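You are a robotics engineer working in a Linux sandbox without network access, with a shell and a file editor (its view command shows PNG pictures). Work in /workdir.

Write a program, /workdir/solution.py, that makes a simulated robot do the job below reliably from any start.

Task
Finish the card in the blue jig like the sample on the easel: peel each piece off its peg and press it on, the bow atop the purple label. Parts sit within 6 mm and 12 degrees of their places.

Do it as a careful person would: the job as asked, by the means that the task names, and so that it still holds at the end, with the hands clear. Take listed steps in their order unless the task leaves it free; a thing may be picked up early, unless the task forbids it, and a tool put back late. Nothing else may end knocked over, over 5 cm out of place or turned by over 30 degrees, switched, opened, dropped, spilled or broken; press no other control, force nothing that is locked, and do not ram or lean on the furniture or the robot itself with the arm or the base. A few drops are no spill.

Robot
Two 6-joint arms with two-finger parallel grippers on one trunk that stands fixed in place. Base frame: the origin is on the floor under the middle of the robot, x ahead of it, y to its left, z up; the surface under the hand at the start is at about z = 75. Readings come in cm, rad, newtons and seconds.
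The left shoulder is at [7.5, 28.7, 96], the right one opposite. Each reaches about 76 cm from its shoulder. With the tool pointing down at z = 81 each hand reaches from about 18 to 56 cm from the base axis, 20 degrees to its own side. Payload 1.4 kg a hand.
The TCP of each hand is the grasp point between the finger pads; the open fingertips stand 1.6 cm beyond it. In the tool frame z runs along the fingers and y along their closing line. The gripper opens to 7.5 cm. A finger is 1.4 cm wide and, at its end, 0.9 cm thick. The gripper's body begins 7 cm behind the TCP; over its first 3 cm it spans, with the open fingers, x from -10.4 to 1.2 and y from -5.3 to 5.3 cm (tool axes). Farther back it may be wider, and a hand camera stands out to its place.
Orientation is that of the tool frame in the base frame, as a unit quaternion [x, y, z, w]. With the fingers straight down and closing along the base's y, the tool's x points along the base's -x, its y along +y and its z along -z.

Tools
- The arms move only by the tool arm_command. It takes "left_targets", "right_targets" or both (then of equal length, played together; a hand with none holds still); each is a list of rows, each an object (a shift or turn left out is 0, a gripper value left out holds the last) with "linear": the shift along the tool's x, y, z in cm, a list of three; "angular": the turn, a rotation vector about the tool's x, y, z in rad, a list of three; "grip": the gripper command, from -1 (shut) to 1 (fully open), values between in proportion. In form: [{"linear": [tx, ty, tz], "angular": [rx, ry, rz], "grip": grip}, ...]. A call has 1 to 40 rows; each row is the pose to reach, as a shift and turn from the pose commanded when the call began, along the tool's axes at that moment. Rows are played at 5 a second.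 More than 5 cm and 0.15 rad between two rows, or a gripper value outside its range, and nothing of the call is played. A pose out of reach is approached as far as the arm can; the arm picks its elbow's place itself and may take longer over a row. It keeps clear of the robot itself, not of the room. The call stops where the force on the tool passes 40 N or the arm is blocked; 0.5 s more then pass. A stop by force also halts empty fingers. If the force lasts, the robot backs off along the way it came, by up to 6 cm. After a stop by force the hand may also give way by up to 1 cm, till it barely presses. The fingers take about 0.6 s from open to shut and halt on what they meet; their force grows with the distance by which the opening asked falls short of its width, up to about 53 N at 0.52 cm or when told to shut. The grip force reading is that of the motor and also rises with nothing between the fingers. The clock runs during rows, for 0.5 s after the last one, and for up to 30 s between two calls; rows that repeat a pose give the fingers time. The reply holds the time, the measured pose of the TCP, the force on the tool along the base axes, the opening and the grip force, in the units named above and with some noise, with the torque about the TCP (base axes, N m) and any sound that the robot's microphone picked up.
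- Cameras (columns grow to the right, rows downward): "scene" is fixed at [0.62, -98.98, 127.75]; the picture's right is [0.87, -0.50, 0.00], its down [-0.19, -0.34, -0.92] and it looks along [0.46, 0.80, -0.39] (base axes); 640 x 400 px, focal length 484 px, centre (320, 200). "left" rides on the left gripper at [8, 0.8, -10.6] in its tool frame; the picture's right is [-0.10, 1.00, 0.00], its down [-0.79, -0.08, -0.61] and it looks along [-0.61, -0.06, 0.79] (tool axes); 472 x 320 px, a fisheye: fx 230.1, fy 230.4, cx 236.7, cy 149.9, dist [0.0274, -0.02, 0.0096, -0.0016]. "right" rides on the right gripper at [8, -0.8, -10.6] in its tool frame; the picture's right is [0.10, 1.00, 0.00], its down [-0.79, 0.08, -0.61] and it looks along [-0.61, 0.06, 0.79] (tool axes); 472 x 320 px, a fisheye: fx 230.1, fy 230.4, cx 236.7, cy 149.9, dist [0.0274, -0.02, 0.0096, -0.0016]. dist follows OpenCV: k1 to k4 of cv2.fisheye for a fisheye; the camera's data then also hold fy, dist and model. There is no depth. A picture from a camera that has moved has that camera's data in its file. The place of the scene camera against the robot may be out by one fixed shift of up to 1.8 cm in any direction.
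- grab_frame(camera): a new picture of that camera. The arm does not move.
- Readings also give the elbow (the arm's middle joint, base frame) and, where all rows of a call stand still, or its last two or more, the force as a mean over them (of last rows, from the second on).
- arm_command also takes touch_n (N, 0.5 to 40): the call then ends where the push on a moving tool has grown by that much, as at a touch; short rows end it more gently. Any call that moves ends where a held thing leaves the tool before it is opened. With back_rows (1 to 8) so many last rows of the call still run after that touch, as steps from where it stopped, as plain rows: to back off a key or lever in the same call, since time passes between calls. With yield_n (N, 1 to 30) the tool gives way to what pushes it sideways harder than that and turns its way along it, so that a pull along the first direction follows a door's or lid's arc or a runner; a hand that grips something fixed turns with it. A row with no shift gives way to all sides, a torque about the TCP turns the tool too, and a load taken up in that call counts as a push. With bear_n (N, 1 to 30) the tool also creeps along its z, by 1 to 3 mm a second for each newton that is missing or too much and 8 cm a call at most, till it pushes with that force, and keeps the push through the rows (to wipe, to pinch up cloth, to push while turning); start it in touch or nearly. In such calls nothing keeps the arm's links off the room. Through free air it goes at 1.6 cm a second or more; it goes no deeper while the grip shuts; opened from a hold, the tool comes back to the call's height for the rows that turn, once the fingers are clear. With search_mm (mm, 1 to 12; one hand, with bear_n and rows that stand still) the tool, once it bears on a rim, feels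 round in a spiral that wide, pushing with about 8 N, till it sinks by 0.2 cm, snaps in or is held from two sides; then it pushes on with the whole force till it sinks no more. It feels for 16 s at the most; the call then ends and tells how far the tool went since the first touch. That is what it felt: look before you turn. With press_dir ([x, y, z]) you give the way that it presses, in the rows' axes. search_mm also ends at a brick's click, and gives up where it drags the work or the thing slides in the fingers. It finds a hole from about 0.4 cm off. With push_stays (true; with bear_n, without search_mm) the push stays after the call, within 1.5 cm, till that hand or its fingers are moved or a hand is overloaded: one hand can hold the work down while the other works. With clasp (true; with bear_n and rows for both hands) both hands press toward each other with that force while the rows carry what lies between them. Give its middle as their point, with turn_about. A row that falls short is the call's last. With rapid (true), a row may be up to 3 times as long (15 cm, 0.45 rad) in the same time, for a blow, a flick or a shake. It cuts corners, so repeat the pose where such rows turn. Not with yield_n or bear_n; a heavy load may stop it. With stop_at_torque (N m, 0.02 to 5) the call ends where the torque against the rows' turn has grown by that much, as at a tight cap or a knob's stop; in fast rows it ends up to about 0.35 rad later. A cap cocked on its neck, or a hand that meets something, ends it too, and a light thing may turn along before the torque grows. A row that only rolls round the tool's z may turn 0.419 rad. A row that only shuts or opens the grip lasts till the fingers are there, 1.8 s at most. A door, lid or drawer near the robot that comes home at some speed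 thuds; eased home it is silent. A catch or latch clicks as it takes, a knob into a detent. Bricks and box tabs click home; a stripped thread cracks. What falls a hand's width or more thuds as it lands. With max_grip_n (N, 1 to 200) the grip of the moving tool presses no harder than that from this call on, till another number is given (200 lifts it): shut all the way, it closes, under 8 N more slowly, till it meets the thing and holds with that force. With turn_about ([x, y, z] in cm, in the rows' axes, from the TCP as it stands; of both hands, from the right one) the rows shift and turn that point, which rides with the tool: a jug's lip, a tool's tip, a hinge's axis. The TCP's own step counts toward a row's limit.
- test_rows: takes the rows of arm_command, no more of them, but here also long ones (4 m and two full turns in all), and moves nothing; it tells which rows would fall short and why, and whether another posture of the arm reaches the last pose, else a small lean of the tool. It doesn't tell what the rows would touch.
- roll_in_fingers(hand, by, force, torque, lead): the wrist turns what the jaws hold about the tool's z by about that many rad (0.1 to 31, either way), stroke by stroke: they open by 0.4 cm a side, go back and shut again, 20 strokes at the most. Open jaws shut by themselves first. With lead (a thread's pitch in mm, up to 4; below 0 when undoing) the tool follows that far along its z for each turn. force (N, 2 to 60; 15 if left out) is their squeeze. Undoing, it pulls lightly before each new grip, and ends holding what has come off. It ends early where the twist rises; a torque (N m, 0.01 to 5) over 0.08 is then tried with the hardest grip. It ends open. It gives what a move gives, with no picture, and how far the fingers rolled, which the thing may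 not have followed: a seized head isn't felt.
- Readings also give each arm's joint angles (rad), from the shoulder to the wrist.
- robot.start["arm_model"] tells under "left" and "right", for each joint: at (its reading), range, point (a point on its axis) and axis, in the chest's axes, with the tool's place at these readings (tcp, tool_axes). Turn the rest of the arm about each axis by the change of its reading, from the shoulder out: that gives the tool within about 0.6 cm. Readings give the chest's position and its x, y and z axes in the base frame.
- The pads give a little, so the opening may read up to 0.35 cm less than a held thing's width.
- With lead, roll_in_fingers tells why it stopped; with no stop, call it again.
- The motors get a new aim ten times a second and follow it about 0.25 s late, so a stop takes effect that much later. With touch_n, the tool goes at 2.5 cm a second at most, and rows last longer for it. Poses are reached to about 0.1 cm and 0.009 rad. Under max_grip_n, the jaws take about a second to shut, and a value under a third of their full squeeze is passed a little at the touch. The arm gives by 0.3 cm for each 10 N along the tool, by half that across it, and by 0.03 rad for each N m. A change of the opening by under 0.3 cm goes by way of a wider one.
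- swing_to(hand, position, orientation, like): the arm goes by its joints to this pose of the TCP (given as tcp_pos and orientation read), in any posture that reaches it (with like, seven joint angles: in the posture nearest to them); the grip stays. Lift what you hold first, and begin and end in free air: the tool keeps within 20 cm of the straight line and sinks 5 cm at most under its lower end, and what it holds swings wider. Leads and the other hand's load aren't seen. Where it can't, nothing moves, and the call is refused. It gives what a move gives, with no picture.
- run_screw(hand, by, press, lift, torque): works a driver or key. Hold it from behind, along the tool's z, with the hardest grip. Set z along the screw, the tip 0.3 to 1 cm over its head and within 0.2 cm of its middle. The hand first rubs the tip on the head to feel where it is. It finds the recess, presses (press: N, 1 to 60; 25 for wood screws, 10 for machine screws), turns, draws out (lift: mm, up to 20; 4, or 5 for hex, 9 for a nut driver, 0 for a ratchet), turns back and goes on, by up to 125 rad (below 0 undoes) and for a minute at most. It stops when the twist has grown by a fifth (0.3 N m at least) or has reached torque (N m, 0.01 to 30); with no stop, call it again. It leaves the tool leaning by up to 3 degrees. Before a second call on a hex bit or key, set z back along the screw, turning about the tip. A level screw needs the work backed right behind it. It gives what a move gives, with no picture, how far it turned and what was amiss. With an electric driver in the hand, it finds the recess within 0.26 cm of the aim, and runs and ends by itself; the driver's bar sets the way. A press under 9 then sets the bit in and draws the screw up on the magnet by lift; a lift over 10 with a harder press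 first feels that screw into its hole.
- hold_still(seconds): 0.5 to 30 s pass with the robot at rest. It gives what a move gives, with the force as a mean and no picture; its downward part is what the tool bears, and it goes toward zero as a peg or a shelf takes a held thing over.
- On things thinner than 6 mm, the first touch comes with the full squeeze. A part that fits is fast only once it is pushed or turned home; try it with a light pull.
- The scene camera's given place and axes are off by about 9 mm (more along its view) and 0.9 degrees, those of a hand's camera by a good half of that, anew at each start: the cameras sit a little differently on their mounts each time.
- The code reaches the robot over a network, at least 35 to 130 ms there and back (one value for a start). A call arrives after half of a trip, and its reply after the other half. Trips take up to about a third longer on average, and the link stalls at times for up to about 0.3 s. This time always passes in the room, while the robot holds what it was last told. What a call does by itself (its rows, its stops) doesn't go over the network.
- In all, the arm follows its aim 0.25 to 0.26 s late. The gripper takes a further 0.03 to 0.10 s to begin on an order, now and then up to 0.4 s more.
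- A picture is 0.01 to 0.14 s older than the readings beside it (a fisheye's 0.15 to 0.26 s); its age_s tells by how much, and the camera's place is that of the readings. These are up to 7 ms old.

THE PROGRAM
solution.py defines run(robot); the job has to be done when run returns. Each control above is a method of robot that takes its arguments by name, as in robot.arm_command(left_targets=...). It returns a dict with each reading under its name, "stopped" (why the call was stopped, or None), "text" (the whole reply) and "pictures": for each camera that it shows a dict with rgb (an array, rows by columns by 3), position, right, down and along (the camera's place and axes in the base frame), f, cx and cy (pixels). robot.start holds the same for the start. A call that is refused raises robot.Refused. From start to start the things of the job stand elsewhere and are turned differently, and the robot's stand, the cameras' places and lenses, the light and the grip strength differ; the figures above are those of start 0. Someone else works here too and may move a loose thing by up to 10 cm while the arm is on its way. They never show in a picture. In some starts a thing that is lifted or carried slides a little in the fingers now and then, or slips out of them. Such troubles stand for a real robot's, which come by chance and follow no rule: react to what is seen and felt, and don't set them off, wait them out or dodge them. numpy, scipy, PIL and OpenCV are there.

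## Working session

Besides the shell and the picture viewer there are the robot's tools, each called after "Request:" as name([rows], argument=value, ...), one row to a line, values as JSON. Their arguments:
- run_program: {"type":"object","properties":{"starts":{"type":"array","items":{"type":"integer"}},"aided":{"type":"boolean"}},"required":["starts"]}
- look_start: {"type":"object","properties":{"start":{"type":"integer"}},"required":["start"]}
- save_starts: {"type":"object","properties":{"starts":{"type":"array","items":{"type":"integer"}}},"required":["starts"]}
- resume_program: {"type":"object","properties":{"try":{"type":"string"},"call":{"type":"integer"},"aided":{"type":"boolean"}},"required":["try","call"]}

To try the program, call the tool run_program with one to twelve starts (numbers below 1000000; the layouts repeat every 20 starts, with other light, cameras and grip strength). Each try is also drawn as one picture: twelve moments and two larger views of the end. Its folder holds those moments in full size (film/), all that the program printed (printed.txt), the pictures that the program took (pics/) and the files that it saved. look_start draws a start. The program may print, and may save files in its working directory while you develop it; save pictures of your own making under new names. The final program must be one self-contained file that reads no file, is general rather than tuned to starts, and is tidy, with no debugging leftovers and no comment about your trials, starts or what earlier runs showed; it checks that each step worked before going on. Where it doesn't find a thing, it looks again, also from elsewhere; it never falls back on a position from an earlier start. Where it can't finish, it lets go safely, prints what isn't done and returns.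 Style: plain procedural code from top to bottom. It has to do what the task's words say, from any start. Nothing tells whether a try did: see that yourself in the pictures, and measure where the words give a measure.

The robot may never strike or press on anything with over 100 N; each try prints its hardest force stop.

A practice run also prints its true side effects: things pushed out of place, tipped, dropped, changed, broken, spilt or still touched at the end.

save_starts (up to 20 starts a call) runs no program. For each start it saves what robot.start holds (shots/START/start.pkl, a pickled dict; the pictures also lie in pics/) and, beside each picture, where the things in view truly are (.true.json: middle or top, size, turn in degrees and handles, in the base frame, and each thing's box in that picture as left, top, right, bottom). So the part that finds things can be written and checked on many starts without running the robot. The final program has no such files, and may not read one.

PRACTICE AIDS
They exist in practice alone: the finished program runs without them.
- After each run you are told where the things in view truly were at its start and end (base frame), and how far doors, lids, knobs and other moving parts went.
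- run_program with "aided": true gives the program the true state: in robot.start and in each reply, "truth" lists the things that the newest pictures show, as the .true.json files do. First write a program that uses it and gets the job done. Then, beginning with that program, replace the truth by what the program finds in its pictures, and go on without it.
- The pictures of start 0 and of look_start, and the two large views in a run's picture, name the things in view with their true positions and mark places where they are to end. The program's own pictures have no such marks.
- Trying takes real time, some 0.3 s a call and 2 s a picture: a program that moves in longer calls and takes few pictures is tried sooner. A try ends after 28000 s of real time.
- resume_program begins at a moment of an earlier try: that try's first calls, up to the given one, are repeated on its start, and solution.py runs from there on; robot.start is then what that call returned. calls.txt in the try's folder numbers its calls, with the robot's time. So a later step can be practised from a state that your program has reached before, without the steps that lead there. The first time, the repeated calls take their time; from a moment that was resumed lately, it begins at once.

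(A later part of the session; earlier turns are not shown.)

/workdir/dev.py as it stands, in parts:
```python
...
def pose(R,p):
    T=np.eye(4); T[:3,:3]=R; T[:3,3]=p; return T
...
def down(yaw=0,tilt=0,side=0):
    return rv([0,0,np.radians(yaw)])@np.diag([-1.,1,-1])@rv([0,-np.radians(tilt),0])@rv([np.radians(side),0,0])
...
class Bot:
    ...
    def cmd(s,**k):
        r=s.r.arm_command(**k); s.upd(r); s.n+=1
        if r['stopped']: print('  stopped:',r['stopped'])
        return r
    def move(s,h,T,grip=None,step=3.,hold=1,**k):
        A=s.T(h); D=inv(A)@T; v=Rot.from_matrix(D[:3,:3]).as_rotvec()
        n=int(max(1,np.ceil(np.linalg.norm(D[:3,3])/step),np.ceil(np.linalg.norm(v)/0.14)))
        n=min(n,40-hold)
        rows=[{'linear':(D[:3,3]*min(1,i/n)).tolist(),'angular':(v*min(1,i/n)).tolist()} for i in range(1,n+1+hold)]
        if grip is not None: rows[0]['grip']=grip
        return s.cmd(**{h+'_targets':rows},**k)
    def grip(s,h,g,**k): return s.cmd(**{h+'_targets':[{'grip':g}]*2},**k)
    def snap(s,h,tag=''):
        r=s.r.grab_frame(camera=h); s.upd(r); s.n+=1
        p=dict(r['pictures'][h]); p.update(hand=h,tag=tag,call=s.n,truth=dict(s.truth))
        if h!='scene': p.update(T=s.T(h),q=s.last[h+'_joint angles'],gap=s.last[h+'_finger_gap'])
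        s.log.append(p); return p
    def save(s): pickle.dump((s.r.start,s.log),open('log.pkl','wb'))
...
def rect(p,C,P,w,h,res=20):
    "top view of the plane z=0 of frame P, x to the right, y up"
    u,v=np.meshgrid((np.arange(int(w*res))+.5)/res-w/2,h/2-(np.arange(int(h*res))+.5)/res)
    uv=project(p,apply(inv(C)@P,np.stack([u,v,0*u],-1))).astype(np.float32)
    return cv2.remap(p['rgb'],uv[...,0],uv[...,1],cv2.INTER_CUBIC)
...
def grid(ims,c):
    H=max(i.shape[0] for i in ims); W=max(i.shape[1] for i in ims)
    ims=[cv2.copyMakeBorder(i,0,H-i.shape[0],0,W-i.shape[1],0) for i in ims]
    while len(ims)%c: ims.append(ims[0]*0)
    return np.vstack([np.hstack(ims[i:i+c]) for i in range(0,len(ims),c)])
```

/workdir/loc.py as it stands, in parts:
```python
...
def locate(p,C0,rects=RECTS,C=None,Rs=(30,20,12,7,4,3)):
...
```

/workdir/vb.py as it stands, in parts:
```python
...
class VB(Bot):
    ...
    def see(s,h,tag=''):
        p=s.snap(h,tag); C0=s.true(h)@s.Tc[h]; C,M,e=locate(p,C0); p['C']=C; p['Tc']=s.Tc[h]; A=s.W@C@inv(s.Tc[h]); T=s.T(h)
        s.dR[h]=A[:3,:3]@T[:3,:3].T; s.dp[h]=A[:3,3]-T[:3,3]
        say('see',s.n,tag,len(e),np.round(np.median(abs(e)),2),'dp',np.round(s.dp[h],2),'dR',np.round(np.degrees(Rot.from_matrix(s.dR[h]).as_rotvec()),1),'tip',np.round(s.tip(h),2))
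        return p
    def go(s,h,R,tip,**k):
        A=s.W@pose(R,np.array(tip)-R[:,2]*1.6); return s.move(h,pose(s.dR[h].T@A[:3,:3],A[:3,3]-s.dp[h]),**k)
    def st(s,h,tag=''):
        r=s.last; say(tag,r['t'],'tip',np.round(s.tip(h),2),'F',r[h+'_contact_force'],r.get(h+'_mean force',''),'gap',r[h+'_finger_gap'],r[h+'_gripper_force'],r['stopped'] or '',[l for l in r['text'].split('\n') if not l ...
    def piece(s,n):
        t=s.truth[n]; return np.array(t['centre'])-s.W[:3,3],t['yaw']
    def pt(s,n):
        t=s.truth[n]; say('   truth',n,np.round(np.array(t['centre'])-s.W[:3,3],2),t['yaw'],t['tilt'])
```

```bash
cd /workdir; cat $(ls -d runs/* | tail -1)/log.txt
```

```text
left mount [-0.002  0.002 -0.001  0.137 -0.018 -0.688]
right mount [ 0.005 -0.003  0.    -0.547 -0.413  0.874]
see 2  359 0.23 dp [-0.6  -0.93 -0.4 ] dR [-2.9 -2.3 -0.9] tip [-1.34 -8.21 24.88]
see 4 sample 83 0.1 dp [-0.1   0.05  0.22] dR [-0.4 -3.9 -1.5] tip [ 7.53 17.65 14.84]
see 6 sample 84 0.08 dp [-0.01 -0.42  0.28] dR [-1.2 -3.  -0.9] tip [ 6.04 13.48 12.96]
see 8 sample 220 0.16 dp [0.07 0.16 0.14] dR [-0.4 -3.6 -1.2] tip [ 5.08 18.48 15.85]
see 10 sample 63 0.08 dp [0.1  0.16 0.44] dR [-0.3 -3.7 -1.5] tip [ 7.   16.52 13.36]
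see 13  188 0.14 dp [-0.4  -0.85 -0.62] dR [-2.9 -1.8 -0.9] tip [ -0.54 -16.11   7.04]
see 15  190 0.35 dp [-0.61 -0.83 -0.59] dR [-3.1 -1.9 -0.9] tip [ -0.15 -14.98   2.04]
step 20.6 tip [ -0.36 -15.03   1.79] F [-1.0, -0.5, 1.8] [-0.53, 0.03, 1.19] gap 1.94 0.1  []
step 21.8 tip [ -0.36 -14.98   1.61] F [-1.6, 1.7, 1.2] [-2.34, 1.9, 0.91] gap 1.94 0.1  []
step 22.9 tip [ -0.23 -14.93   1.51] F [-0.1, -0.6, 1.1] [-0.65, 0.29, 1.81] gap 1.94 0.1  []
step 24.1 tip [ -0.43 -14.91   1.34] F [-0.1, 1.1, 0.6] [-0.42, -0.2, 1.44] gap 1.94 0.0  []
step 25.3 tip [ -0.35 -14.87   1.07] F [-1.2, 1.3, 0.6] [-2.49, 2.5, 1.0] gap 1.94 0.0  []
step 26.6 tip [ -0.29 -15.02   0.82] F [-0.8, -0.3, 0.1] [-0.44, -0.39, 1.07] gap 1.94 0.0  []
step 27.8 tip [ -0.32 -14.95   0.69] F [-1.5, 1.6, -0.7] [-1.81, 1.85, 1.06] gap 1.94 0.1  []
step 29.0 tip [ -0.28 -14.99   0.38] F [-0.2, 0.1, 0.9] [-0.66, 0.69, 1.7] gap 1.94 0.1  []
step 30.2 tip [ -0.27 -14.95   0.34] F [1.0, -0.8, 2.7] [0.22, -0.8, 3.21] gap 1.94 0.1  []
see 28  193 0.21 dp [-0.4  -0.9  -0.69] dR [-2.8 -1.5 -0.9] tip [ 1.000e-02 -1.506e+01  3.040e+00]
touch4 33.7 tip [ -0.09 -15.04   0.26] F [1.3, -1.3, 0.5]  gap 1.94 0.1 stopped in row 4 (left hand): the force on the tool changed by as much as was asked; the commanded pose now lies on the row's line, as far along as the tool got ["stopped in row 4 (left hand): the force on the tool changed by as much as was asked; the commanded pose now lies on the row's line, as far along as the tool got"]
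see 32  176 0.13 dp [-0.38 -0.59 -0.58] dR [-2.8 -2.4 -0.9] tip [10.75 -9.38  6.2 ]
see 34  147 0.15 dp [-0.14 -0.37 -0.38] dR [-2.9 -2.2 -0.8] tip [10.46 -9.74  1.69]
down 40.5 tip [10.55 -9.99  0.07] F [-2.3, 2.4, 1.0] [-2.31, 2.03, 1.41] gap 5.23 0.1  []
see 36  128 0.15 dp [-0.21 -0.26 -0.47] dR [-2.9 -2.1 -0.7] tip [10.49 -9.88 -0.02]
shut 43.7 tip [10.53 -9.88 -0.  ] F [-0.7, 0.1, -0.1] [-0.53, 0.47, 0.35] gap 3.47 13.3  []
see 38  126 0.16 dp [-0.27 -0.33 -0.49] dR [-2.9 -2.1 -1. ] tip [10.46 -9.96 -0.02]
   truth round label sticker [ 10.4 -10.    0.3] -177.0 1
lift 46.5 tip [10.58 -9.88  2.75] F [2.4, -0.7, -1.2]  gap 3.47 13.1  []
see 40  161 0.13 dp [-0.27 -0.49 -0.36] dR [-2.8 -2.2 -0.8] tip [ 10.59 -10.04   2.88]
   truth round label sticker [ 10.5 -10.1   3.2] -177.0 1
press 48.7 tip [ 1.041e+01 -9.870e+00 -1.000e-02] F [-0.2, 0.3, 2.1] [-0.28, 0.09, 2.09] gap 3.47 12.8  []
see 42  124 0.16 dp [-0.26 -0.55 -0.39] dR [-2.9 -2.3 -1.1] tip [10.41 -9.93 -0.04]
   truth round label sticker [ 10.4 -10.    0.2] -177.0 1
up 52.7 tip [ 10.51 -10.06   2.49] F [1.1, -1.5, -0.9]  gap 5.29 0.1  []
see 45  156 0.14 dp [-0.22 -0.49 -0.47] dR [-2.9 -2.3 -1. ] tip [ 10.55 -10.     2.41]
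   truth round label sticker [ 10.4 -10.    0.2] -177.0 0
shut 58.5 tip [10.61 -9.81  0.23] F [-0.2, -0.3, 0.4] [-0.02, -0.32, 0.39] gap 0.0 10.6  []
lift 60.3 tip [10.72 -9.93  3.92] F [0.9, -0.4, -1.5]  gap 0.0 10.8  []
see 49  178 0.14 dp [-0.27 -0.48 -0.44] dR [-3.  -2.3 -0.9] tip [10.67 -9.93  3.95]
   truth round label sticker [ 10.4 -10.    0.2] -177.0 0
see 51  198 0.16 dp [-0.12 -0.47 -0.17] dR [-2.6 -2.8 -0.8] tip [ 3.15 -0.14  4.36]
on card 64.4 tip [2.99 0.07 1.09] F [-0.3, -0.1, 1.9] [-0.36, -0.52, 1.4] gap 0.0 11.6  []
see 53  129 0.22 dp [-0.07 -0.53 -0.18] dR [-2.8 -2.6 -1. ] tip [ 3.04 -0.01  1.08]
   truth round label sticker [ 10.4 -10.    0.2] -177.0 0
up 67.8 tip [ 3.13 -0.11  3.8 ] F [0.0, 1.2, -1.4]  gap 5.24 0.0  []
see 56  183 0.14 dp [-0.07 -0.43 -0.16] dR [-2.6 -2.9 -0.8] tip [ 3.13 -0.01  3.82]
   truth round label sticker [ 10.4 -10.    0.2] -177.0 0
shut 75.7 tip [ 10.49 -10.1    1.08] F [-0.4, 0.4, -0.2] [0.01, 0.25, -0.19] gap 0.0 28.8  []
lift 77.5 tip [ 10.62 -10.01   4.07] F [0.4, -0.6, -1.0]  gap 0.0 28.9  []
see 60  180 0.16 dp [-0.2  -0.5  -0.44] dR [-2.6 -2.  -0.7] tip [ 10.46 -10.08   3.79]
   truth round label sticker [ 10.4 -10.    0.2] -177.0 0
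```

```bash
cd /workdir; python3 - <<'E'
from fing import *
s,L=pickle.load(open('runs/005_start0/log.pkl','rb')); EL=np.load('easelL.npy')
R=[['card','white',-5.4,5.4,-7,7,0,0]]; ims=[]
for p in L[1:5]:
    t=p['truth']['sample easel']; E=pose(rv([0,0,np.radians(t['yaw'])]),np.array(t['centre'])-[26.5,16,75])@EL
    C,M,e=locate(p,inv(E)@p['C'],R,Rs=(15,8,6,4,3)); print(len(e),np.median(abs(e)),C[:3,3])
    for z in (.4,.8,1.6):
        im=rect(p,C,pose(np.eye(3),[0,3,z]),8,8,48); im=(255*(im/255.)**.6).astype(np.uint8)
        for k in range(0,384,48): im[k,::3]=(0,255,0); im[::3,k]=(0,255,0)
        ims.append(im)
wr('v/a.png',grid([ims[3*i+j] for j in range(3) for i in range(4)],4))
E
```

```text
63 0.08444086172764252 [-1.50787372  2.65408632 22.94708109]
66 0.09610997826122619 [ 6.11662649  1.56406917 23.50925449]
73 0.1312873137982915 [-5.90088762  6.43539768 24.73954961]
57 0.08989044783604387 [-0.92458344 -2.61539936 22.09945249]
```

View /workdir/v/a.png

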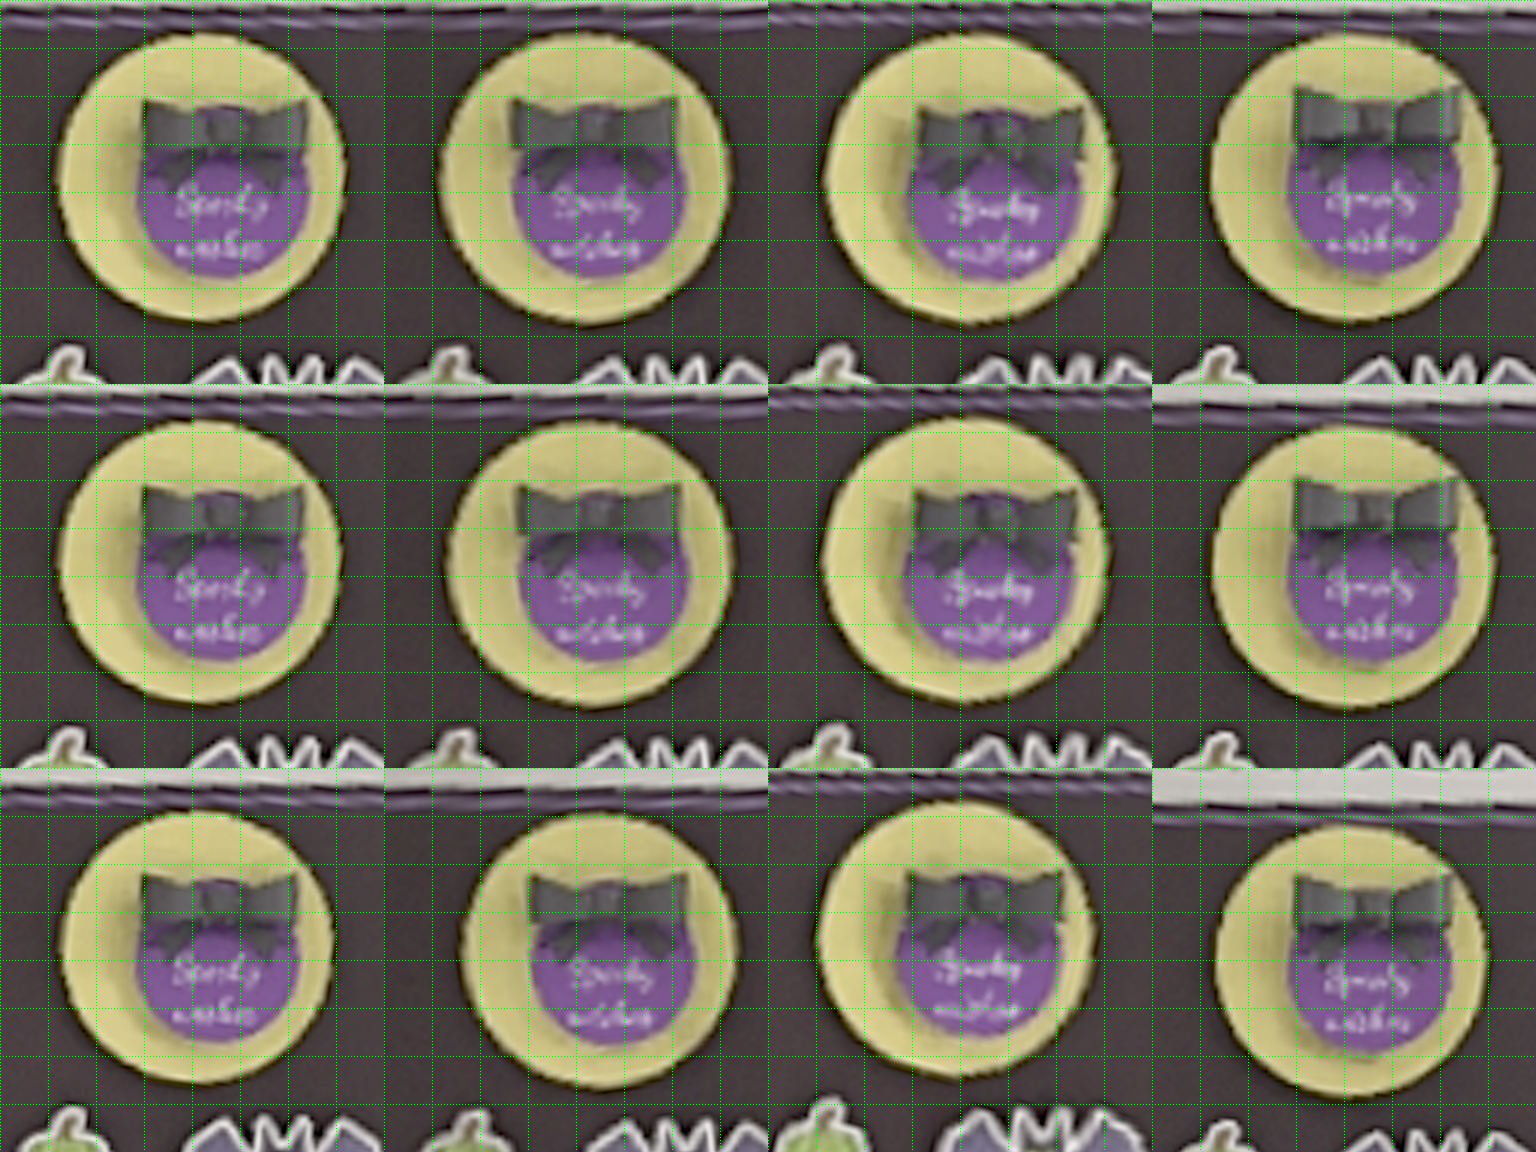

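```bash
cd /workdir; cat > solution.py <<'E'
import sys; sys.path.insert(0,'/workdir')
from vb import *
def run(robot):
    b=VB(robot); h='left'
    b.move('right',pose(down(0),[28,-30,97]))
    b.see(h)
    n='round label sticker'; R=down(-20)
    def up(d=3): b.cmd(left_targets=[{'linear':[0,0,-z]} for z in (.3,.6,1,2,d,d)])
    def pick(floor,tag):
        c,yaw=b.piece(n)
        b.go(h,R,[c[0],c[1],floor+1.5],hold=2,grip=.4); b.go(h,R,[c[0],c[1],floor-.7],step=.7,hold=1); b.st(h,'down')
        b.grip(h,-1,max_grip_n=30); b.st(h,'shut')
        for i in range(3): b.cmd(left_targets=[{'linear':[0,0,-.8]}]*3); b.st(h,'lift')
        b.see(h,tag); b.pt(n)
    def put(xy,floor,depth):
        b.go(h,R,[*xy,floor+3]); b.go(h,R,[*xy,floor-depth],step=.7,hold=2); b.st(h,'put')
        b.grip(h,.4); up(); b.snap(h); b.pt(n)
    def press(f):
        c,yaw=b.piece(n)
        b.go(h,R,[c[0],c[1],c[2]+2],grip=-1,hold=3); b.go(h,R,[c[0],c[1],c[2]+.1],step=.7); 
        b.cmd(left_targets=[{}]*10,bear_n=f); b.st(h,f'press {f}'); b.upd(robot.hold_still(seconds=.5)); b.st(h,'after'); up(); b.snap(h); b.pt(n)
    c,yaw=b.piece(n); b.go(h,R,[c[0],c[1],5],grip=.4); b.see(h)
    pick(0,'first'); put([10,-10],0,.3); press(20); pick(0,'after press on mat')
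    b.go(h,R,[3,0,4]); b.see(h)
    put([3,0],.8,.2); pick(.8,'after light put')
    for f in (3,8,20):
        put([3,0],.8,.2); press(f); pick(.8,f'after {f}')
    b.grip(h,.4); up()
    b.save()
E
```

```text
(no output)
```

Request:
run_program(starts=[0], aided=true)

```text
start 0: the program ran to its end; ended at 131 s after 99 calls; force stops 0; side effects: none; picture: runs/006_start0/film.png
truly, at the start (base frame, cm): moon sticker middle [34.2, -12.7, 75.8], turned -134.0 degrees; round label sticker middle [37.0, 6.2, 75.2], turned -177.0 degrees; pumpkin sticker middle [23.4, -18.6, 75.2], turned -50.0 degrees; bat sticker middle [25.8, -5.7, 75.8], turned 173.0 degrees; banner sticker middle [28.9, 10.4, 76.0], turned -11.0 degrees; ribbon bow middle [40.5, -3.1, 75.4], turned 134.0 degrees; bare black card middle [26.5, 16.0, 75.7], turned -90.0 degrees; glue stick cap middle [45.0, 14.5, 82.8], turned 90.0 degrees; punch lever middle [52.8, -3.5, 80.4], turned to -0.0 degrees (shut 0.0, open 17.0); circle punch middle [53.0, -3.5, 77.3], turned 90.0 degrees; glue stick middle [45.0, 14.5, 79.0], turned 90.0 degrees; sample easel middle [39.2, 34.0, 82.5], turned -76.0 degrees; tablet middle [56.5, -32.4, 75.8], turned 90.0 degrees; purple card strip middle [57.0, 5.5, 75.0], turned 93.0 degrees; burnisher middle [63.0, -17.1, 75.2], turned 90.0 degrees; button dish middle [65.5, -6.0, 76.2], turned 90.0 degrees
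truly, at the end (base frame, cm): moon sticker middle [34.2, -12.7, 75.8], turned -134.0 degrees; round label sticker middle [29.6, 15.7, 76.0], turned -178.0 degrees; pumpkin sticker middle [23.4, -18.6, 75.2], turned -50.0 degrees; bat sticker middle [25.8, -5.7, 75.8], turned 173.0 degrees; banner sticker middle [28.9, 10.4, 76.0], turned -11.0 degrees; ribbon bow middle [40.5, -3.1, 75.4], turned 134.0 degrees; bare black card middle [26.5, 16.0, 75.7], turned -90.0 degrees; glue stick cap middle [45.0, 14.5, 82.8], turned 90.0 degrees; glue stick middle [45.0, 14.5, 79.0], turned 90.0 degrees; sample easel middle [39.2, 34.0, 82.5], turned -76.0 degrees; circle punch middle [53.0, -3.5, 77.3], turned 90.0 degrees; purple card strip middle [57.0, 5.5, 75.0], turned 93.0 degrees; punch lever middle [52.8, -3.5, 80.4], turned to -0.0 degrees (shut 0.0, open 17.0); tablet middle [56.5, -32.4, 75.8], turned 90.0 degrees; button dish middle [65.5, -6.0, 76.2], turned 90.0 degrees; embossing press middle [71.0, 26.0, 83.4], turned 90.0 degrees
truly, parts that move: punch lever turns from 0 (shut) to 17 (open) degrees: -0 at the start, -0 to -0 on the way, -0 at the end; tablet power key slides from 0 (shut) to 2 (open) mm: -0 at the start, -0 to -0 on the way, -0 at the end; steel roller turns from -10 (shut) to 1100 (open) degrees: 0 at the start, 0 to 0 on the way, 0 at the end
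```

```bash
cd /workdir; cat $(ls -d runs/* | tail -1)/log.txt | cut -c1-260
```

```text
left mount [-0.002  0.002 -0.001  0.137 -0.018 -0.688]
right mount [ 0.005 -0.003  0.    -0.547 -0.413  0.874]
see 2  357 0.22 dp [-0.59 -0.94 -0.41] dR [-2.9 -2.3 -0.9] tip [-1.34 -8.21 24.88]
see 4  173 0.14 dp [-0.37 -0.5  -0.54] dR [-2.9 -2.2 -1. ] tip [10.67 -9.39  4.99]
down 8.6 tip [10.46 -9.73 -0.38] F [1.0, -0.6, 8.7]  gap 5.25 0.0  []
shut 10.8 tip [10.58 -9.88 -0.35] F [7.1, -3.8, 8.5] [1.04, 0.16, 8.47] gap 3.46 26.3  []
lift 12.5 tip [10.52 -9.75  0.  ] F [0.3, 0.6, -1.7] [0.65, 0.18, -2.06] gap 3.45 31.3  []
lift 13.7 tip [10.48 -9.94  0.68] F [3.4, -1.5, -1.7] [3.22, -1.89, -2.25] gap 3.45 31.3  []
lift 14.8 tip [10.69 -9.93  1.48] F [1.3, -0.9, -1.7] [0.54, 0.14, -2.33] gap 3.45 31.5  []
see 11 first 145 0.14 dp [-0.35 -0.42 -0.54] dR [-3.  -2.3 -0.9] tip [10.71 -9.86  1.48]
   truth round label sticker [10.5 -9.9  1.9] -178.0 1
put 18.8 tip [ 9.9  -9.82 -0.29] F [-3.3, 2.3, 1.4] [-1.84, 1.0, 1.67] gap 3.45 31.1  []
   truth round label sticker [ 9.8 -9.9  0.2] -177.0 0
press 20 27.3 tip [ 9.73 -9.87 -0.08] F [2.5, -1.3, 21.8] [1.66, -0.82, 18.56] gap 0.0 0.0  []
after 28.4 tip [ 9.74 -9.87 -0.08] F [2.8, -1.7, 21.2] [2.43, -1.55, 21.31] gap 0.0 0.1  []
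   truth round label sticker [ 9.8 -9.9  0.2] -177.0 0
down 33.0 tip [ 9.8  -9.81 -0.29] F [-0.2, -0.2, 5.8]  gap 5.25 0.0  []
shut 34.8 tip [ 9.79 -9.85 -0.31] F [1.1, 0.8, 4.6] [-0.57, 0.46, 5.36] gap 3.46 25.3  []
lift 36.0 tip [ 9.75 -9.89 -0.01] F [0.3, 0.3, -2.0] [0.57, -0.14, -2.5] gap 3.45 30.9  []
lift 37.2 tip [  9.93 -10.02   0.91] F [1.9, -1.7, -1.4] [2.96, -1.33, -2.27] gap 3.45 30.5  []
lift 38.4 tip [ 9.76 -9.8   1.64] F [0.8, 0.0, -1.2] [0.67, 0.11, -2.44] gap 3.45 30.8  []
see 28 after press on mat 152 0.16 dp [-0.14 -0.55 -0.48] dR [-2.9 -2.  -0.7] tip [ 9.96 -9.92  1.7 ]
   truth round label sticker [  9.8 -10.    2.1] -177.0 0
see 30  191 0.24 dp [-0.27 -0.77 -0.28] dR [-2.6 -2.7 -0.7] tip [ 2.95 -0.39  4.15]
put 43.6 tip [2.98 0.01 0.65] F [-2.2, 0.9, 3.4] [-2.36, 0.31, 3.64] gap 3.45 30.9  []
   truth round label sticker [2.9 0.2 1. ] -178.0 0
down 49.6 tip [ 2.93 -0.    0.49] F [3.5, -1.8, 12.7]  gap 5.23 0.0  []
shut 51.6 tip [2.91 0.03 0.51] F [0.5, -1.2, 11.4] [1.21, -0.55, 11.74] gap 3.45 30.8  []
lift 52.8 tip [2.92 0.23 0.84] F [0.4, -0.3, -1.3] [0.08, -0.28, -2.29] gap 3.46 30.1  []
lift 54.0 tip [2.97 0.1  1.61] F [1.3, -0.6, -2.1] [-0.17, -0.04, -1.76] gap 3.46 30.8  []
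lift 55.1 tip [3.04 0.01 2.4 ] F [1.9, -0.7, -1.2] [2.15, -1.16, -2.23] gap 3.46 31.0  []
see 42 after light put 164 0.28 dp [-0.16 -0.53 -0.21] dR [-2.4 -3.  -0.7] tip [3.16 0.26 2.47]
   truth round label sticker [3.1 0.3 2.8] -178.0 0
put 58.4 tip [3.11 0.01 0.92] F [-1.6, 1.4, 1.6] [-1.58, 1.0, 1.22] gap 3.46 31.6  []
   truth round label sticker [3. 0. 1.] -178.0 0
press 3 68.1 tip [ 3.16 -0.07  1.01] F [-0.7, -0.7, 6.5] [-0.5, -0.09, 6.24] gap 0.01 0.1  []
after 69.2 tip [ 3.16 -0.07  1.01] F [-0.1, -0.4, 7.4] [0.06, -0.64, 6.41] gap 0.01 0.0  []
   truth round label sticker [3. 0. 1.] -178.0 0
down 73.8 tip [ 2.9  -0.03  0.51] F [2.3, -1.3, 17.8]  gap 5.27 0.1  []
shut 75.8 tip [ 2.86 -0.02  0.53] F [3.3, -2.1, 16.5] [1.6, -0.4, 16.01] gap 3.48 30.7  []
lift 77.8 tip [ 3.05 -0.18  0.79] F [-0.5, 0.1, -1.7] [0.24, -0.2, -1.91] gap 3.44 30.4  []
lift 79.0 tip [ 2.94 -0.15  1.73] F [0.6, 0.8, -1.3] [-0.11, 0.37, -2.33] gap 3.44 30.1  []
lift 80.2 tip [ 3.   -0.08  2.46] F [-0.1, 0.7, -1.8] [0.5, -0.06, -2.2] gap 3.44 29.9  []
see 59 after 3 162 0.28 dp [-0.08 -0.59 -0.25] dR [-2.3 -2.7 -0.5] tip [ 3.08 -0.14  2.42]
   truth round label sticker [ 3.1 -0.1  2.7] -178.0 0
put 84.2 tip [ 2.87 -0.06  0.64] F [2.2, -1.3, 0.8] [1.52, -0.33, 0.48] gap 3.44 30.2  []
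   truth round label sticker [2.8 0.  1. ] -178.0 0
press 8 92.6 tip [2.9  0.24 0.88] F [0.0, 0.4, 10.2] [0.92, -0.43, 10.19] gap 0.0 0.0  []
after 93.7 tip [2.9  0.24 0.87] F [0.1, 0.3, 10.4] [0.05, -0.29, 10.52] gap 0.0 0.0  []
   truth round label sticker [2.8 0.  1. ] -178.0 0
down 98.4 tip [2.78 0.07 0.58] F [-0.5, 0.0, 12.1]  gap 5.2 0.0  []
shut 100.2 tip [2.72 0.08 0.61] F [-0.2, 0.1, 11.1] [0.33, -0.04, 12.32] gap 3.44 31.2  []
lift 101.4 tip [2.72 0.   0.74] F [-0.1, -0.1, -1.1] [-0.01, -0.38, -2.25] gap 3.44 31.1  []
lift 102.6 tip [2.82 0.07 1.59] F [1.3, 0.6, -1.1] [1.12, -0.54, -2.05] gap 3.44 31.1  []
lift 103.8 tip [ 2.72 -0.09  2.47] F [0.1, -0.5, -2.3] [0.92, -0.41, -2.25] gap 3.44 30.8  []
see 76 after 8 168 0.28 dp [-0.   -0.54 -0.24] dR [-2.3 -2.7 -0.7] tip [ 2.8  -0.04  2.48]
   truth round label sticker [ 2.9 -0.1  2.8] -178.0 0
put 107.0 tip [2.79 0.01 0.74] F [-0.3, -0.4, 1.4] [-0.38, -0.31, 1.53] gap 3.44 30.7  []
   truth round label sticker [2.8 0.  1. ] -178.0 0
press 20 115.5 tip [2.63 0.01 0.96] F [1.5, -0.4, 21.9] [0.82, -0.25, 20.67] gap 0.0 0.1  []
after 116.5 tip [2.63 0.01 0.96] F [0.6, -0.1, 21.7] [1.19, -0.53, 21.94] gap 0.0 0.0  []
   truth round label sticker [2.8 0.  1. ] -178.0 0
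down 121.2 tip [ 2.64 -0.03  0.59] F [2.2, -1.6, 14.7]  gap 5.21 0.0  []
shut 123.2 tip [2.63 0.   0.59] F [3.6, -1.2, 15.1] [3.56, -1.36, 14.58] gap 3.46 31.0  []
lift 125.2 tip [ 2.87 -0.18  0.91] F [-1.4, 1.0, 0.2] [-0.32, 0.52, -1.22] gap 3.45 30.9  []
lift 126.4 tip [ 3.07 -0.17  1.57] F [-0.5, 0.6, -1.4] [0.03, 0.15, -2.63] gap 3.45 31.1  []
lift 127.5 tip [ 2.97 -0.22  2.29] F [0.4, 0.0, -1.4] [0.96, -0.28, -2.41] gap 3.45 30.9  []
see 93 after 20 165 0.25 dp [-0.09 -0.52 -0.21] dR [-2.4 -2.7 -0.7] tip [ 2.88 -0.2   2.32]
   truth round label sticker [ 3.2 -0.3  2.6] -178.0 0
```

```bash
cd /workdir; cat > solution.py <<'E'
import sys; sys.path.insert(0,'/workdir')
from vb import *
def run(robot):
    b=VB(robot); h='left'
    b.move('right',pose(down(0),[28,-30,97]))
    b.see(h)
    n='banner sticker'; R=down(-11)
    def up(d=3): b.cmd(left_targets=[{'linear':[0,0,-z]} for z in (.3,.6,1,2,d,d)])
    def pick(floor,tag):
        c,yaw=b.piece(n)
        b.go(h,R,[c[0],c[1],floor+1.5],hold=2,grip=-.1); b.go(h,R,[c[0],c[1],floor-.7],step=.7,hold=1)
        b.grip(h,-1,max_grip_n=40); b.st(h,'shut')
        for i in range(4): b.cmd(left_targets=[{'linear':[0,0,-.6]}]*3); b.st(h,'lift')
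        b.see(h,tag); b.pt(n)
    def put(xy,floor,depth):
        b.go(h,R,[*xy,floor+3]); b.go(h,R,[*xy,floor-depth],step=.7,hold=2); b.st(h,'put')
        b.grip(h,-.1); up(); b.snap(h); b.pt(n)
    def press(f):
        c,yaw=b.piece(n)
        b.go(h,R,[c[0],c[1],c[2]+2],grip=-1,hold=3); b.go(h,R,[c[0],c[1],c[2]+.1],step=.7); 
        b.cmd(left_targets=[{}]*15,bear_n=f); b.st(h,f'press {f}'); up(); b.snap(h); b.pt(n)
    c,yaw=b.piece(n); b.go(h,R,[c[0],c[1],5],grip=.4); b.see(h)
    pick(.8,'first'); R=down(-90); xy=[-4.84,-2.04]
    b.go(h,R,[*xy,4]); b.see(h)
    put(xy,.8,.2); pick(.8,'after light put')
    for f in (4,10,25):
        put(xy,.8,.2); press(f); pick(.8,f'after {f}')
    b.grip(h,.4); up()
    b.save()
E
```

```text
(no output)
```

Request:
run_program(starts=[0], aided=true)

```text
start 0: the program ran to its end; ended at 111 s after 83 calls; force stops 1, the hardest at 41 N; side effects: none; picture: runs/007_start0/film.png
truly, at the start (base frame, cm): moon sticker middle [34.2, -12.7, 75.8], turned -134.0 degrees; round label sticker middle [37.0, 6.2, 75.2], turned -177.0 degrees; pumpkin sticker middle [23.4, -18.6, 75.2], turned -50.0 degrees; bat sticker middle [25.8, -5.7, 75.8], turned 173.0 degrees; banner sticker middle [28.9, 10.4, 76.0], turned -11.0 degrees; ribbon bow middle [40.5, -3.1, 75.4], turned 134.0 degrees; bare black card middle [26.5, 16.0, 75.7], turned -90.0 degrees; glue stick cap middle [45.0, 14.5, 82.8], turned 90.0 degrees; punch lever middle [52.8, -3.5, 80.4], turned to -0.0 degrees (shut 0.0, open 17.0); circle punch middle [53.0, -3.5, 77.3], turned 90.0 degrees; glue stick middle [45.0, 14.5, 79.0], turned 90.0 degrees; sample easel middle [39.2, 34.0, 82.5], turned -76.0 degrees; tablet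 middle [56.5, -32.4, 75.8], turned 90.0 degrees; purple card strip middle [57.0, 5.5, 75.0], turned 93.0 degrees; burnisher middle [63.0, -17.1, 75.2], turned 90.0 degrees; button dish middle [65.5, -6.0, 76.2], turned 90.0 degrees
truly, at the end (base frame, cm): moon sticker middle [34.2, -12.7, 75.8], turned -134.0 degrees; round label sticker middle [37.0, 6.2, 75.2], turned -177.0 degrees; pumpkin sticker middle [23.4, -18.6, 75.2], turned -50.0 degrees; bat sticker middle [25.8, -5.7, 75.8], turned 173.0 degrees; banner sticker middle [21.6, 14.0, 76.0], turned -90.0 degrees; ribbon bow middle [40.5, -3.1, 75.4], turned 134.0 degrees; bare black card middle [26.5, 16.0, 75.7], turned -90.0 degrees; glue stick cap middle [45.0, 14.5, 82.8], turned 90.0 degrees; glue stick middle [45.0, 14.5, 79.0], turned 90.0 degrees; sample easel middle [39.2, 34.0, 82.5], turned -76.0 degrees; tablet power key middle [53.0, -18.7, 75.8], slid to -0.0 (shut 0.0, open 0.2); circle punch middle [53.0, -3.5, 77.3], turned 90.0 degrees; tablet middle [56.5, -32.4, 75.8], turned 90.0 degrees; punch lever middle [52.8, -3.5, 80.4], turned to -0.0 degrees (shut 0.0, open 17.0); purple card strip middle [57.0, 5.5, 75.0], turned 93.0 degrees; burnisher middle [63.0, -17.1, 75.2], turned 90.0 degrees
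truly, parts that move: punch lever turns from 0 (shut) to 17 (open) degrees: -0 at the start, -0 to -0 on the way, -0 at the end; tablet power key slides from 0 (shut) to 2 (open) mm: -0 at the start, -0 to -0 on the way, -0 at the end
  stopped: stopped in row 2 (left hand): the force on the tool passed its limit at 41 N (the readings are from after the stop); the commanded pose is now the measured one
```

```bash
cd /workdir; cat $(ls -d runs/* | tail -1)/log.txt | cut -c1-260
```

```text
left mount [-0.002  0.002 -0.001  0.137 -0.018 -0.688]
right mount [ 0.005 -0.003  0.    -0.547 -0.413  0.874]
see 2  357 0.22 dp [-0.6  -0.93 -0.41] dR [-2.9 -2.3 -0.9] tip [-1.34 -8.21 24.88]
see 4  211 0.2 dp [-0.33 -0.63 -0.34] dR [-2.9 -2.4 -0.9] tip [ 2.71 -5.31  5.19]
shut 11.2 tip [ 2.44 -6.01  0.45] F [1.8, -3.8, 13.0] [0.15, -2.57, 13.17] gap 1.66 37.2  []
lift 12.3 tip [ 2.41 -6.1   0.57] F [1.5, -3.4, -0.5] [1.81, -3.69, -1.69] gap 1.66 37.5  []
lift 13.5 tip [ 2.46 -6.08  0.57] F [0.7, -3.0, -14.2] [1.31, -3.93, -15.25] gap 1.66 36.5  []
lift 14.7 tip [ 2.36 -5.94  0.72] F [-0.1, -3.7, -28.9] [-0.91, -4.81, -29.16] gap 1.65 36.6  []
lift 15.7 tip [ 2.41 -6.17  0.59] F [0.2, -2.6, -6.7]  gap 1.65 35.4 stopped in row 2 (left hand): the force on the tool passed its limit at 41 N (the readings are from after the stop); the commanded pose is now the measured one ['stops so far: 1, the hardest 
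see 12 first 151 0.16 dp [-0.24 -0.56 -0.28] dR [-2.8 -2.1 -0.9] tip [ 2.48 -6.09  0.65]
   truth banner sticker [ 2.3 -6.2  1. ] -9.0 0
see 14  176 0.36 dp [-0.44 -1.04 -0.37] dR [-2.5 -2.2 -0.6] tip [-4.89 -2.39  4.05]
put 22.3 tip [-4.92 -1.92  0.58] F [0.3, -1.1, 2.0] [0.83, -2.14, 2.13] gap 1.47 37.1  ['stops so far: 1, the hardest at 41 N']
   truth banner sticker [-5.  -1.9  1. ] -90.0 0
shut 30.6 tip [-5.49 -1.79  0.56] F [-1.5, -3.9, 22.5] [-0.89, -3.8, 21.85] gap 1.49 33.7  ['stops so far: 1, the hardest at 41 N']
lift 31.7 tip [-5.44 -1.85  0.58] F [1.6, -3.7, 2.5] [0.82, -3.67, 1.21] gap 1.48 33.8  ['stops so far: 1, the hardest at 41 N']
lift 32.9 tip [-5.26 -2.    1.09] F [0.1, -2.0, -1.8] [0.52, -1.73, -1.77] gap 1.48 33.8  ['stops so far: 1, the hardest at 41 N']
lift 34.1 tip [-5.26 -1.89  1.72] F [-0.1, 0.3, -1.6] [-0.56, -0.68, -2.49] gap 1.48 33.7  ['stops so far: 1, the hardest at 41 N']
lift 35.3 tip [-5.18 -2.    2.35] F [0.4, 0.4, -2.1] [-0.78, -0.21, -2.99] gap 1.48 32.9  ['stops so far: 1, the hardest at 41 N']
see 27 after light put 178 0.29 dp [-0.57 -1.1  -0.46] dR [-2.7 -2.3 -0.8] tip [-5.31 -2.07  2.26]
   truth banner sticker [-5.3 -2.1  2.6] -90.0 1
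put 39.3 tip [-4.64 -1.91  0.62] F [-0.9, 0.9, -0.2] [-0.73, 0.37, 1.17] gap 1.48 33.1  ['stops so far: 1, the hardest at 41 N']
   truth banner sticker [-4.7 -1.9  1. ] -90.0 0
press 4 48.8 tip [-4.55 -1.78  0.97] F [0.0, -1.4, 5.2] [-0.29, -0.47, 5.94] gap 0.0 5.5  ['stops so far: 1, the hardest at 41 N']
   truth banner sticker [-4.7 -1.9  1. ] -90.0 0
shut 55.1 tip [-4.91 -1.84  0.35] F [-0.7, -0.7, 16.2] [-0.77, -1.69, 16.41] gap 1.49 34.9  ['stops so far: 1, the hardest at 41 N']
lift 56.3 tip [-4.76 -1.75  0.61] F [0.6, -2.1, -1.1] [0.88, -1.78, -1.6] gap 1.49 34.9  ['stops so far: 1, the hardest at 41 N']
lift 57.5 tip [-4.61 -2.07  1.28] F [0.7, -1.8, -1.6] [1.07, -1.64, -2.04] gap 1.49 34.7  ['stops so far: 1, the hardest at 41 N']
lift 58.7 tip [-4.6  -2.01  1.82] F [-1.0, -0.2, -2.8] [0.21, -0.18, -2.88] gap 1.49 34.9  ['stops so far: 1, the hardest at 41 N']
lift 59.9 tip [-4.59 -2.04  2.47] F [0.9, -0.4, -1.1] [0.28, -1.22, -2.52] gap 1.49 35.2  ['stops so far: 1, the hardest at 41 N']
see 45 after 4 177 0.25 dp [-0.57 -1.1  -0.52] dR [-2.7 -2.2 -0.7] tip [-4.59 -2.04  2.41]
   truth banner sticker [-4.6 -2.1  2.8] -90.0 0
put 63.5 tip [-4.84 -2.16  0.71] F [-2.5, 3.2, 1.6] [-0.71, 1.29, 2.01] gap 1.49 35.0  ['stops so far: 1, the hardest at 41 N']
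   truth banner sticker [-4.8 -2.2  1. ] -90.0 0
press 10 73.0 tip [-4.82 -2.15  0.83] F [0.2, -3.3, 11.5] [-0.19, -1.42, 11.79] gap 0.0 13.0  ['stops so far: 1, the hardest at 41 N']
   truth banner sticker [-4.8 -2.2  1. ] -90.0 0
shut 79.2 tip [-4.73 -2.28  0.28] F [-1.3, 0.2, 16.3] [-0.47, -1.28, 16.23] gap 1.5 35.4  ['stops so far: 1, the hardest at 41 N']
lift 80.4 tip [-4.8  -2.22  0.64] F [2.0, -2.1, -0.3] [1.4, -2.52, -2.04] gap 1.5 35.3  ['stops so far: 1, the hardest at 41 N']
lift 81.6 tip [-4.58 -2.31  1.11] F [-0.4, -0.8, -1.9] [-0.01, -0.5, -2.25] gap 1.5 35.0  ['stops so far: 1, the hardest at 41 N']
lift 82.8 tip [-4.63 -2.24  1.7 ] F [-0.6, 0.1, -1.6] [-0.34, -0.3, -2.49] gap 1.5 34.8  ['stops so far: 1, the hardest at 41 N']
lift 84.0 tip [-4.57 -2.27  2.38] F [-0.6, 0.0, -1.7] [-0.14, -0.41, -2.24] gap 1.5 34.3  ['stops so far: 1, the hardest at 41 N']
see 63 after 10 169 0.33 dp [-0.58 -1.16 -0.47] dR [-2.7 -2.2 -0.9] tip [-4.58 -2.32  2.43]
   truth banner sticker [-4.6 -2.2  2.8] -90.0 0
put 87.3 tip [-5.03 -2.05  0.78] F [-0.4, 0.1, 1.3] [-0.51, 0.12, 1.95] gap 1.5 34.9  ['stops so far: 1, the hardest at 41 N']
   truth banner sticker [-4.9 -1.9  1. ] -90.0 0
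press 25 96.8 tip [-5.17 -1.57  0.71] F [-1.2, -5.6, 26.3] [-1.53, -3.74, 25.01] gap 0.0 14.2  ['stops so far: 1, the hardest at 41 N']
   truth banner sticker [-4.9 -1.9  1. ] -90.0 0
shut 103.0 tip [-5.15 -1.8   0.41] F [-1.1, -0.6, 17.5] [-0.36, -2.11, 16.86] gap 1.5 34.9  ['stops so far: 1, the hardest at 41 N']
lift 104.2 tip [-5.12 -1.81  0.65] F [-0.6, -0.9, -1.2] [-0.51, -0.76, -2.31] gap 1.5 35.6  ['stops so far: 1, the hardest at 41 N']
lift 105.4 tip [-4.95 -1.82  1.13] F [0.2, -2.5, -0.9] [1.03, -2.43, -2.36] gap 1.5 35.1  ['stops so far: 1, the hardest at 41 N']
lift 106.6 tip [-4.96 -2.03  1.69] F [-0.6, -0.7, -1.5] [-0.11, -0.32, -2.73] gap 1.5 35.2  ['stops so far: 1, the hardest at 41 N']
lift 107.8 tip [-4.93 -2.1   2.32] F [1.2, -1.3, -1.8] [0.1, -0.25, -2.9] gap 1.5 35.1  ['stops so far: 1, the hardest at 41 N']
see 81 after 25 177 0.27 dp [-0.5  -0.99 -0.36] dR [-2.6 -2.2 -0.9] tip [-4.85 -1.94  2.43]
   truth banner sticker [-4.9 -2.   2.8] -90.0 0
```

```bash
cd /workdir; sed -n '20,24p;72,80p' runs/007_start0/calls.txt; cat > solution.py <<'E'
import sys; sys.path.insert(0,'/workdir')
from dev import *
def run(robot):
    b=Bot(robot); h='left'
    for i in range(22):
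        r=b.cmd(left_targets=[{'linear':[0,0,-.3 if i<1 else -.07]}]*3); print(r['left_tcp_pos'][2],r['left_mean force'],r['left_finger_gap'],[l for l in r['text'].split('\n') if 'sound' in l or 'hear' in l])
E
```

```text
20 27.4 s arm_command
21 28.9 s arm_command
22 30.6 s arm_command
23 31.7 s arm_command
24 32.9 s arm_command
72 98.6 s arm_command
73 98.6 s grab_frame
74 99.8 s arm_command
75 101.4 s arm_command
76 103.0 s arm_command
77 104.2 s arm_command
78 105.4 s arm_command
79 106.6 s arm_command
80 107.8 s arm_command
```

Request:
resume_program(try="007_start0", call=76, aided=true)

```text
start 0: the program ran to its end; ended at 130 s after 22 calls; force stops 1, the hardest at 41 N; side effects: moon card banner is still touched; picture: runs/008_start0/film.png
truly, at the start (base frame, cm): moon sticker middle [34.2, -12.7, 75.8], turned -134.0 degrees; round label sticker middle [37.0, 6.2, 75.2], turned -177.0 degrees; pumpkin sticker middle [23.4, -18.6, 75.2], turned -50.0 degrees; bat sticker middle [25.8, -5.7, 75.8], turned 173.0 degrees; banner sticker middle [28.9, 10.4, 76.0], turned -11.0 degrees; ribbon bow middle [40.5, -3.1, 75.4], turned 134.0 degrees; bare black card middle [26.5, 16.0, 75.7], turned -90.0 degrees; glue stick cap middle [45.0, 14.5, 82.8], turned 90.0 degrees; punch lever middle [52.8, -3.5, 80.4], turned to -0.0 degrees (shut 0.0, open 17.0); circle punch middle [53.0, -3.5, 77.3], turned 90.0 degrees; glue stick middle [45.0, 14.5, 79.0], turned 90.0 degrees; sample easel middle [39.2, 34.0, 82.5], turned -76.0 degrees; tablet middle [56.5, -32.4, 75.8], turned 90.0 degrees; purple card strip middle [57.0, 5.5, 75.0], turned 93.0 degrees; burnisher middle [63.0, -17.1, 75.2], turned 90.0 degrees; button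 dish middle [65.5, -6.0, 76.2], turned 90.0 degrees
truly, at the end (base frame, cm): moon sticker middle [34.2, -12.7, 75.8], turned -134.0 degrees; round label sticker middle [37.0, 6.2, 75.2], turned -177.0 degrees; pumpkin sticker middle [23.4, -18.6, 75.2], turned -50.0 degrees; bat sticker middle [25.8, -5.7, 75.8], turned 173.0 degrees; banner sticker middle [21.6, 14.2, 77.2], turned -90.0 degrees; ribbon bow middle [40.5, -3.1, 75.4], turned 134.0 degrees; bare black card middle [26.5, 16.0, 75.7], turned -90.0 degrees; glue stick middle [45.0, 14.5, 79.0], turned 90.0 degrees; glue stick cap middle [45.0, 14.5, 82.8], turned 90.0 degrees; sample easel middle [39.2, 34.0, 82.5], turned -76.0 degrees; circle punch middle [53.0, -3.5, 77.3], turned 90.0 degrees; tablet middle [56.5, -32.4, 75.8], turned 90.0 degrees; punch lever middle [52.8, -3.5, 80.4], turned to -0.0 degrees (shut 0.0, open 17.0); purple card strip middle [57.0, 5.5, 75.0], turned 93.0 degrees; burnisher middle [63.0, -17.1, 75.2], turned 90.0 degrees; bare acrylic block middle [59.9, -52.1, 75.9], turned 130.0 degrees
truly, parts that move: punch lever turns from 0 (shut) to 17 (open) degrees: -0 at the start, -0 to -0 on the way, -0 at the end
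77.64 [1.01, -3.45, 4.61] 1.51 []
77.59 [0.21, -1.49, 3.93] 1.51 []
77.62 [-0.15, -1.55, 0.13] 1.51 []
77.62 [0.2, -1.33, 0.18] 1.51 []
77.7 [-0.25, -0.52, -2.24] 1.51 []
77.7 [0.12, -0.85, -1.36] 1.51 []
77.66 [-0.74, -0.51, -1.93] 1.51 []
77.75 [-0.34, -0.26, -1.93] 1.51 []
77.82 [-0.23, -0.38, -2.43] 1.51 []
77.87 [-0.53, 0.01, -2.01] 1.51 []
77.95 [0.26, -0.48, -2.5] 1.51 []
78.14 [0.14, -0.42, -2.1] 1.51 []
78.05 [-0.08, -0.05, -1.97] 1.51 []
78.25 [-0.24, -0.13, -2.13] 1.51 []
78.19 [1.26, -1.66, -1.27] 1.51 []
78.31 [-0.26, -0.09, -1.82] 1.51 []
78.46 [0.22, -0.81, -2.06] 1.51 []
78.53 [-0.46, -0.04, -2.29] 1.51 []
78.6 [1.44, -1.86, -1.71] 1.51 []
78.7 [-0.07, -0.07, -1.68] 1.51 []
78.71 [1.5, -1.58, -1.92] 1.51 []
78.88 [0.72, -0.81, -1.51] 1.51 []
```

```bash
cd /workdir; cat > solution.py <<'E'
import sys; sys.path.insert(0,'/workdir')
from dev import *
def run(robot):
    b=Bot(robot); h='left'
    def pt(tag):
        b.snap(h); t=b.truth['banner sticker']; r=b.last
        print(tag,t['centre'],t['yaw'],r['left_tcp_pos'],r.get('left_mean force'),r['left_finger_gap'],r['left_gripper_force'])
    pt('start')
    b.cmd(left_targets=[{'linear':[0,.9,0],'grip':.2}]*3)
    T=b.T(h); d=T[2,3]-77.85
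    b.cmd(left_targets=[{'linear':[0,0,d*k]} for k in (.3,.6,.8,1,1,1)]); pt('down')
    for f in (1,2,4,7,12):
        b.cmd(left_targets=[{'grip':-1}]*10,max_grip_n=f); pt(f)
E
```

```text
(no output)
```

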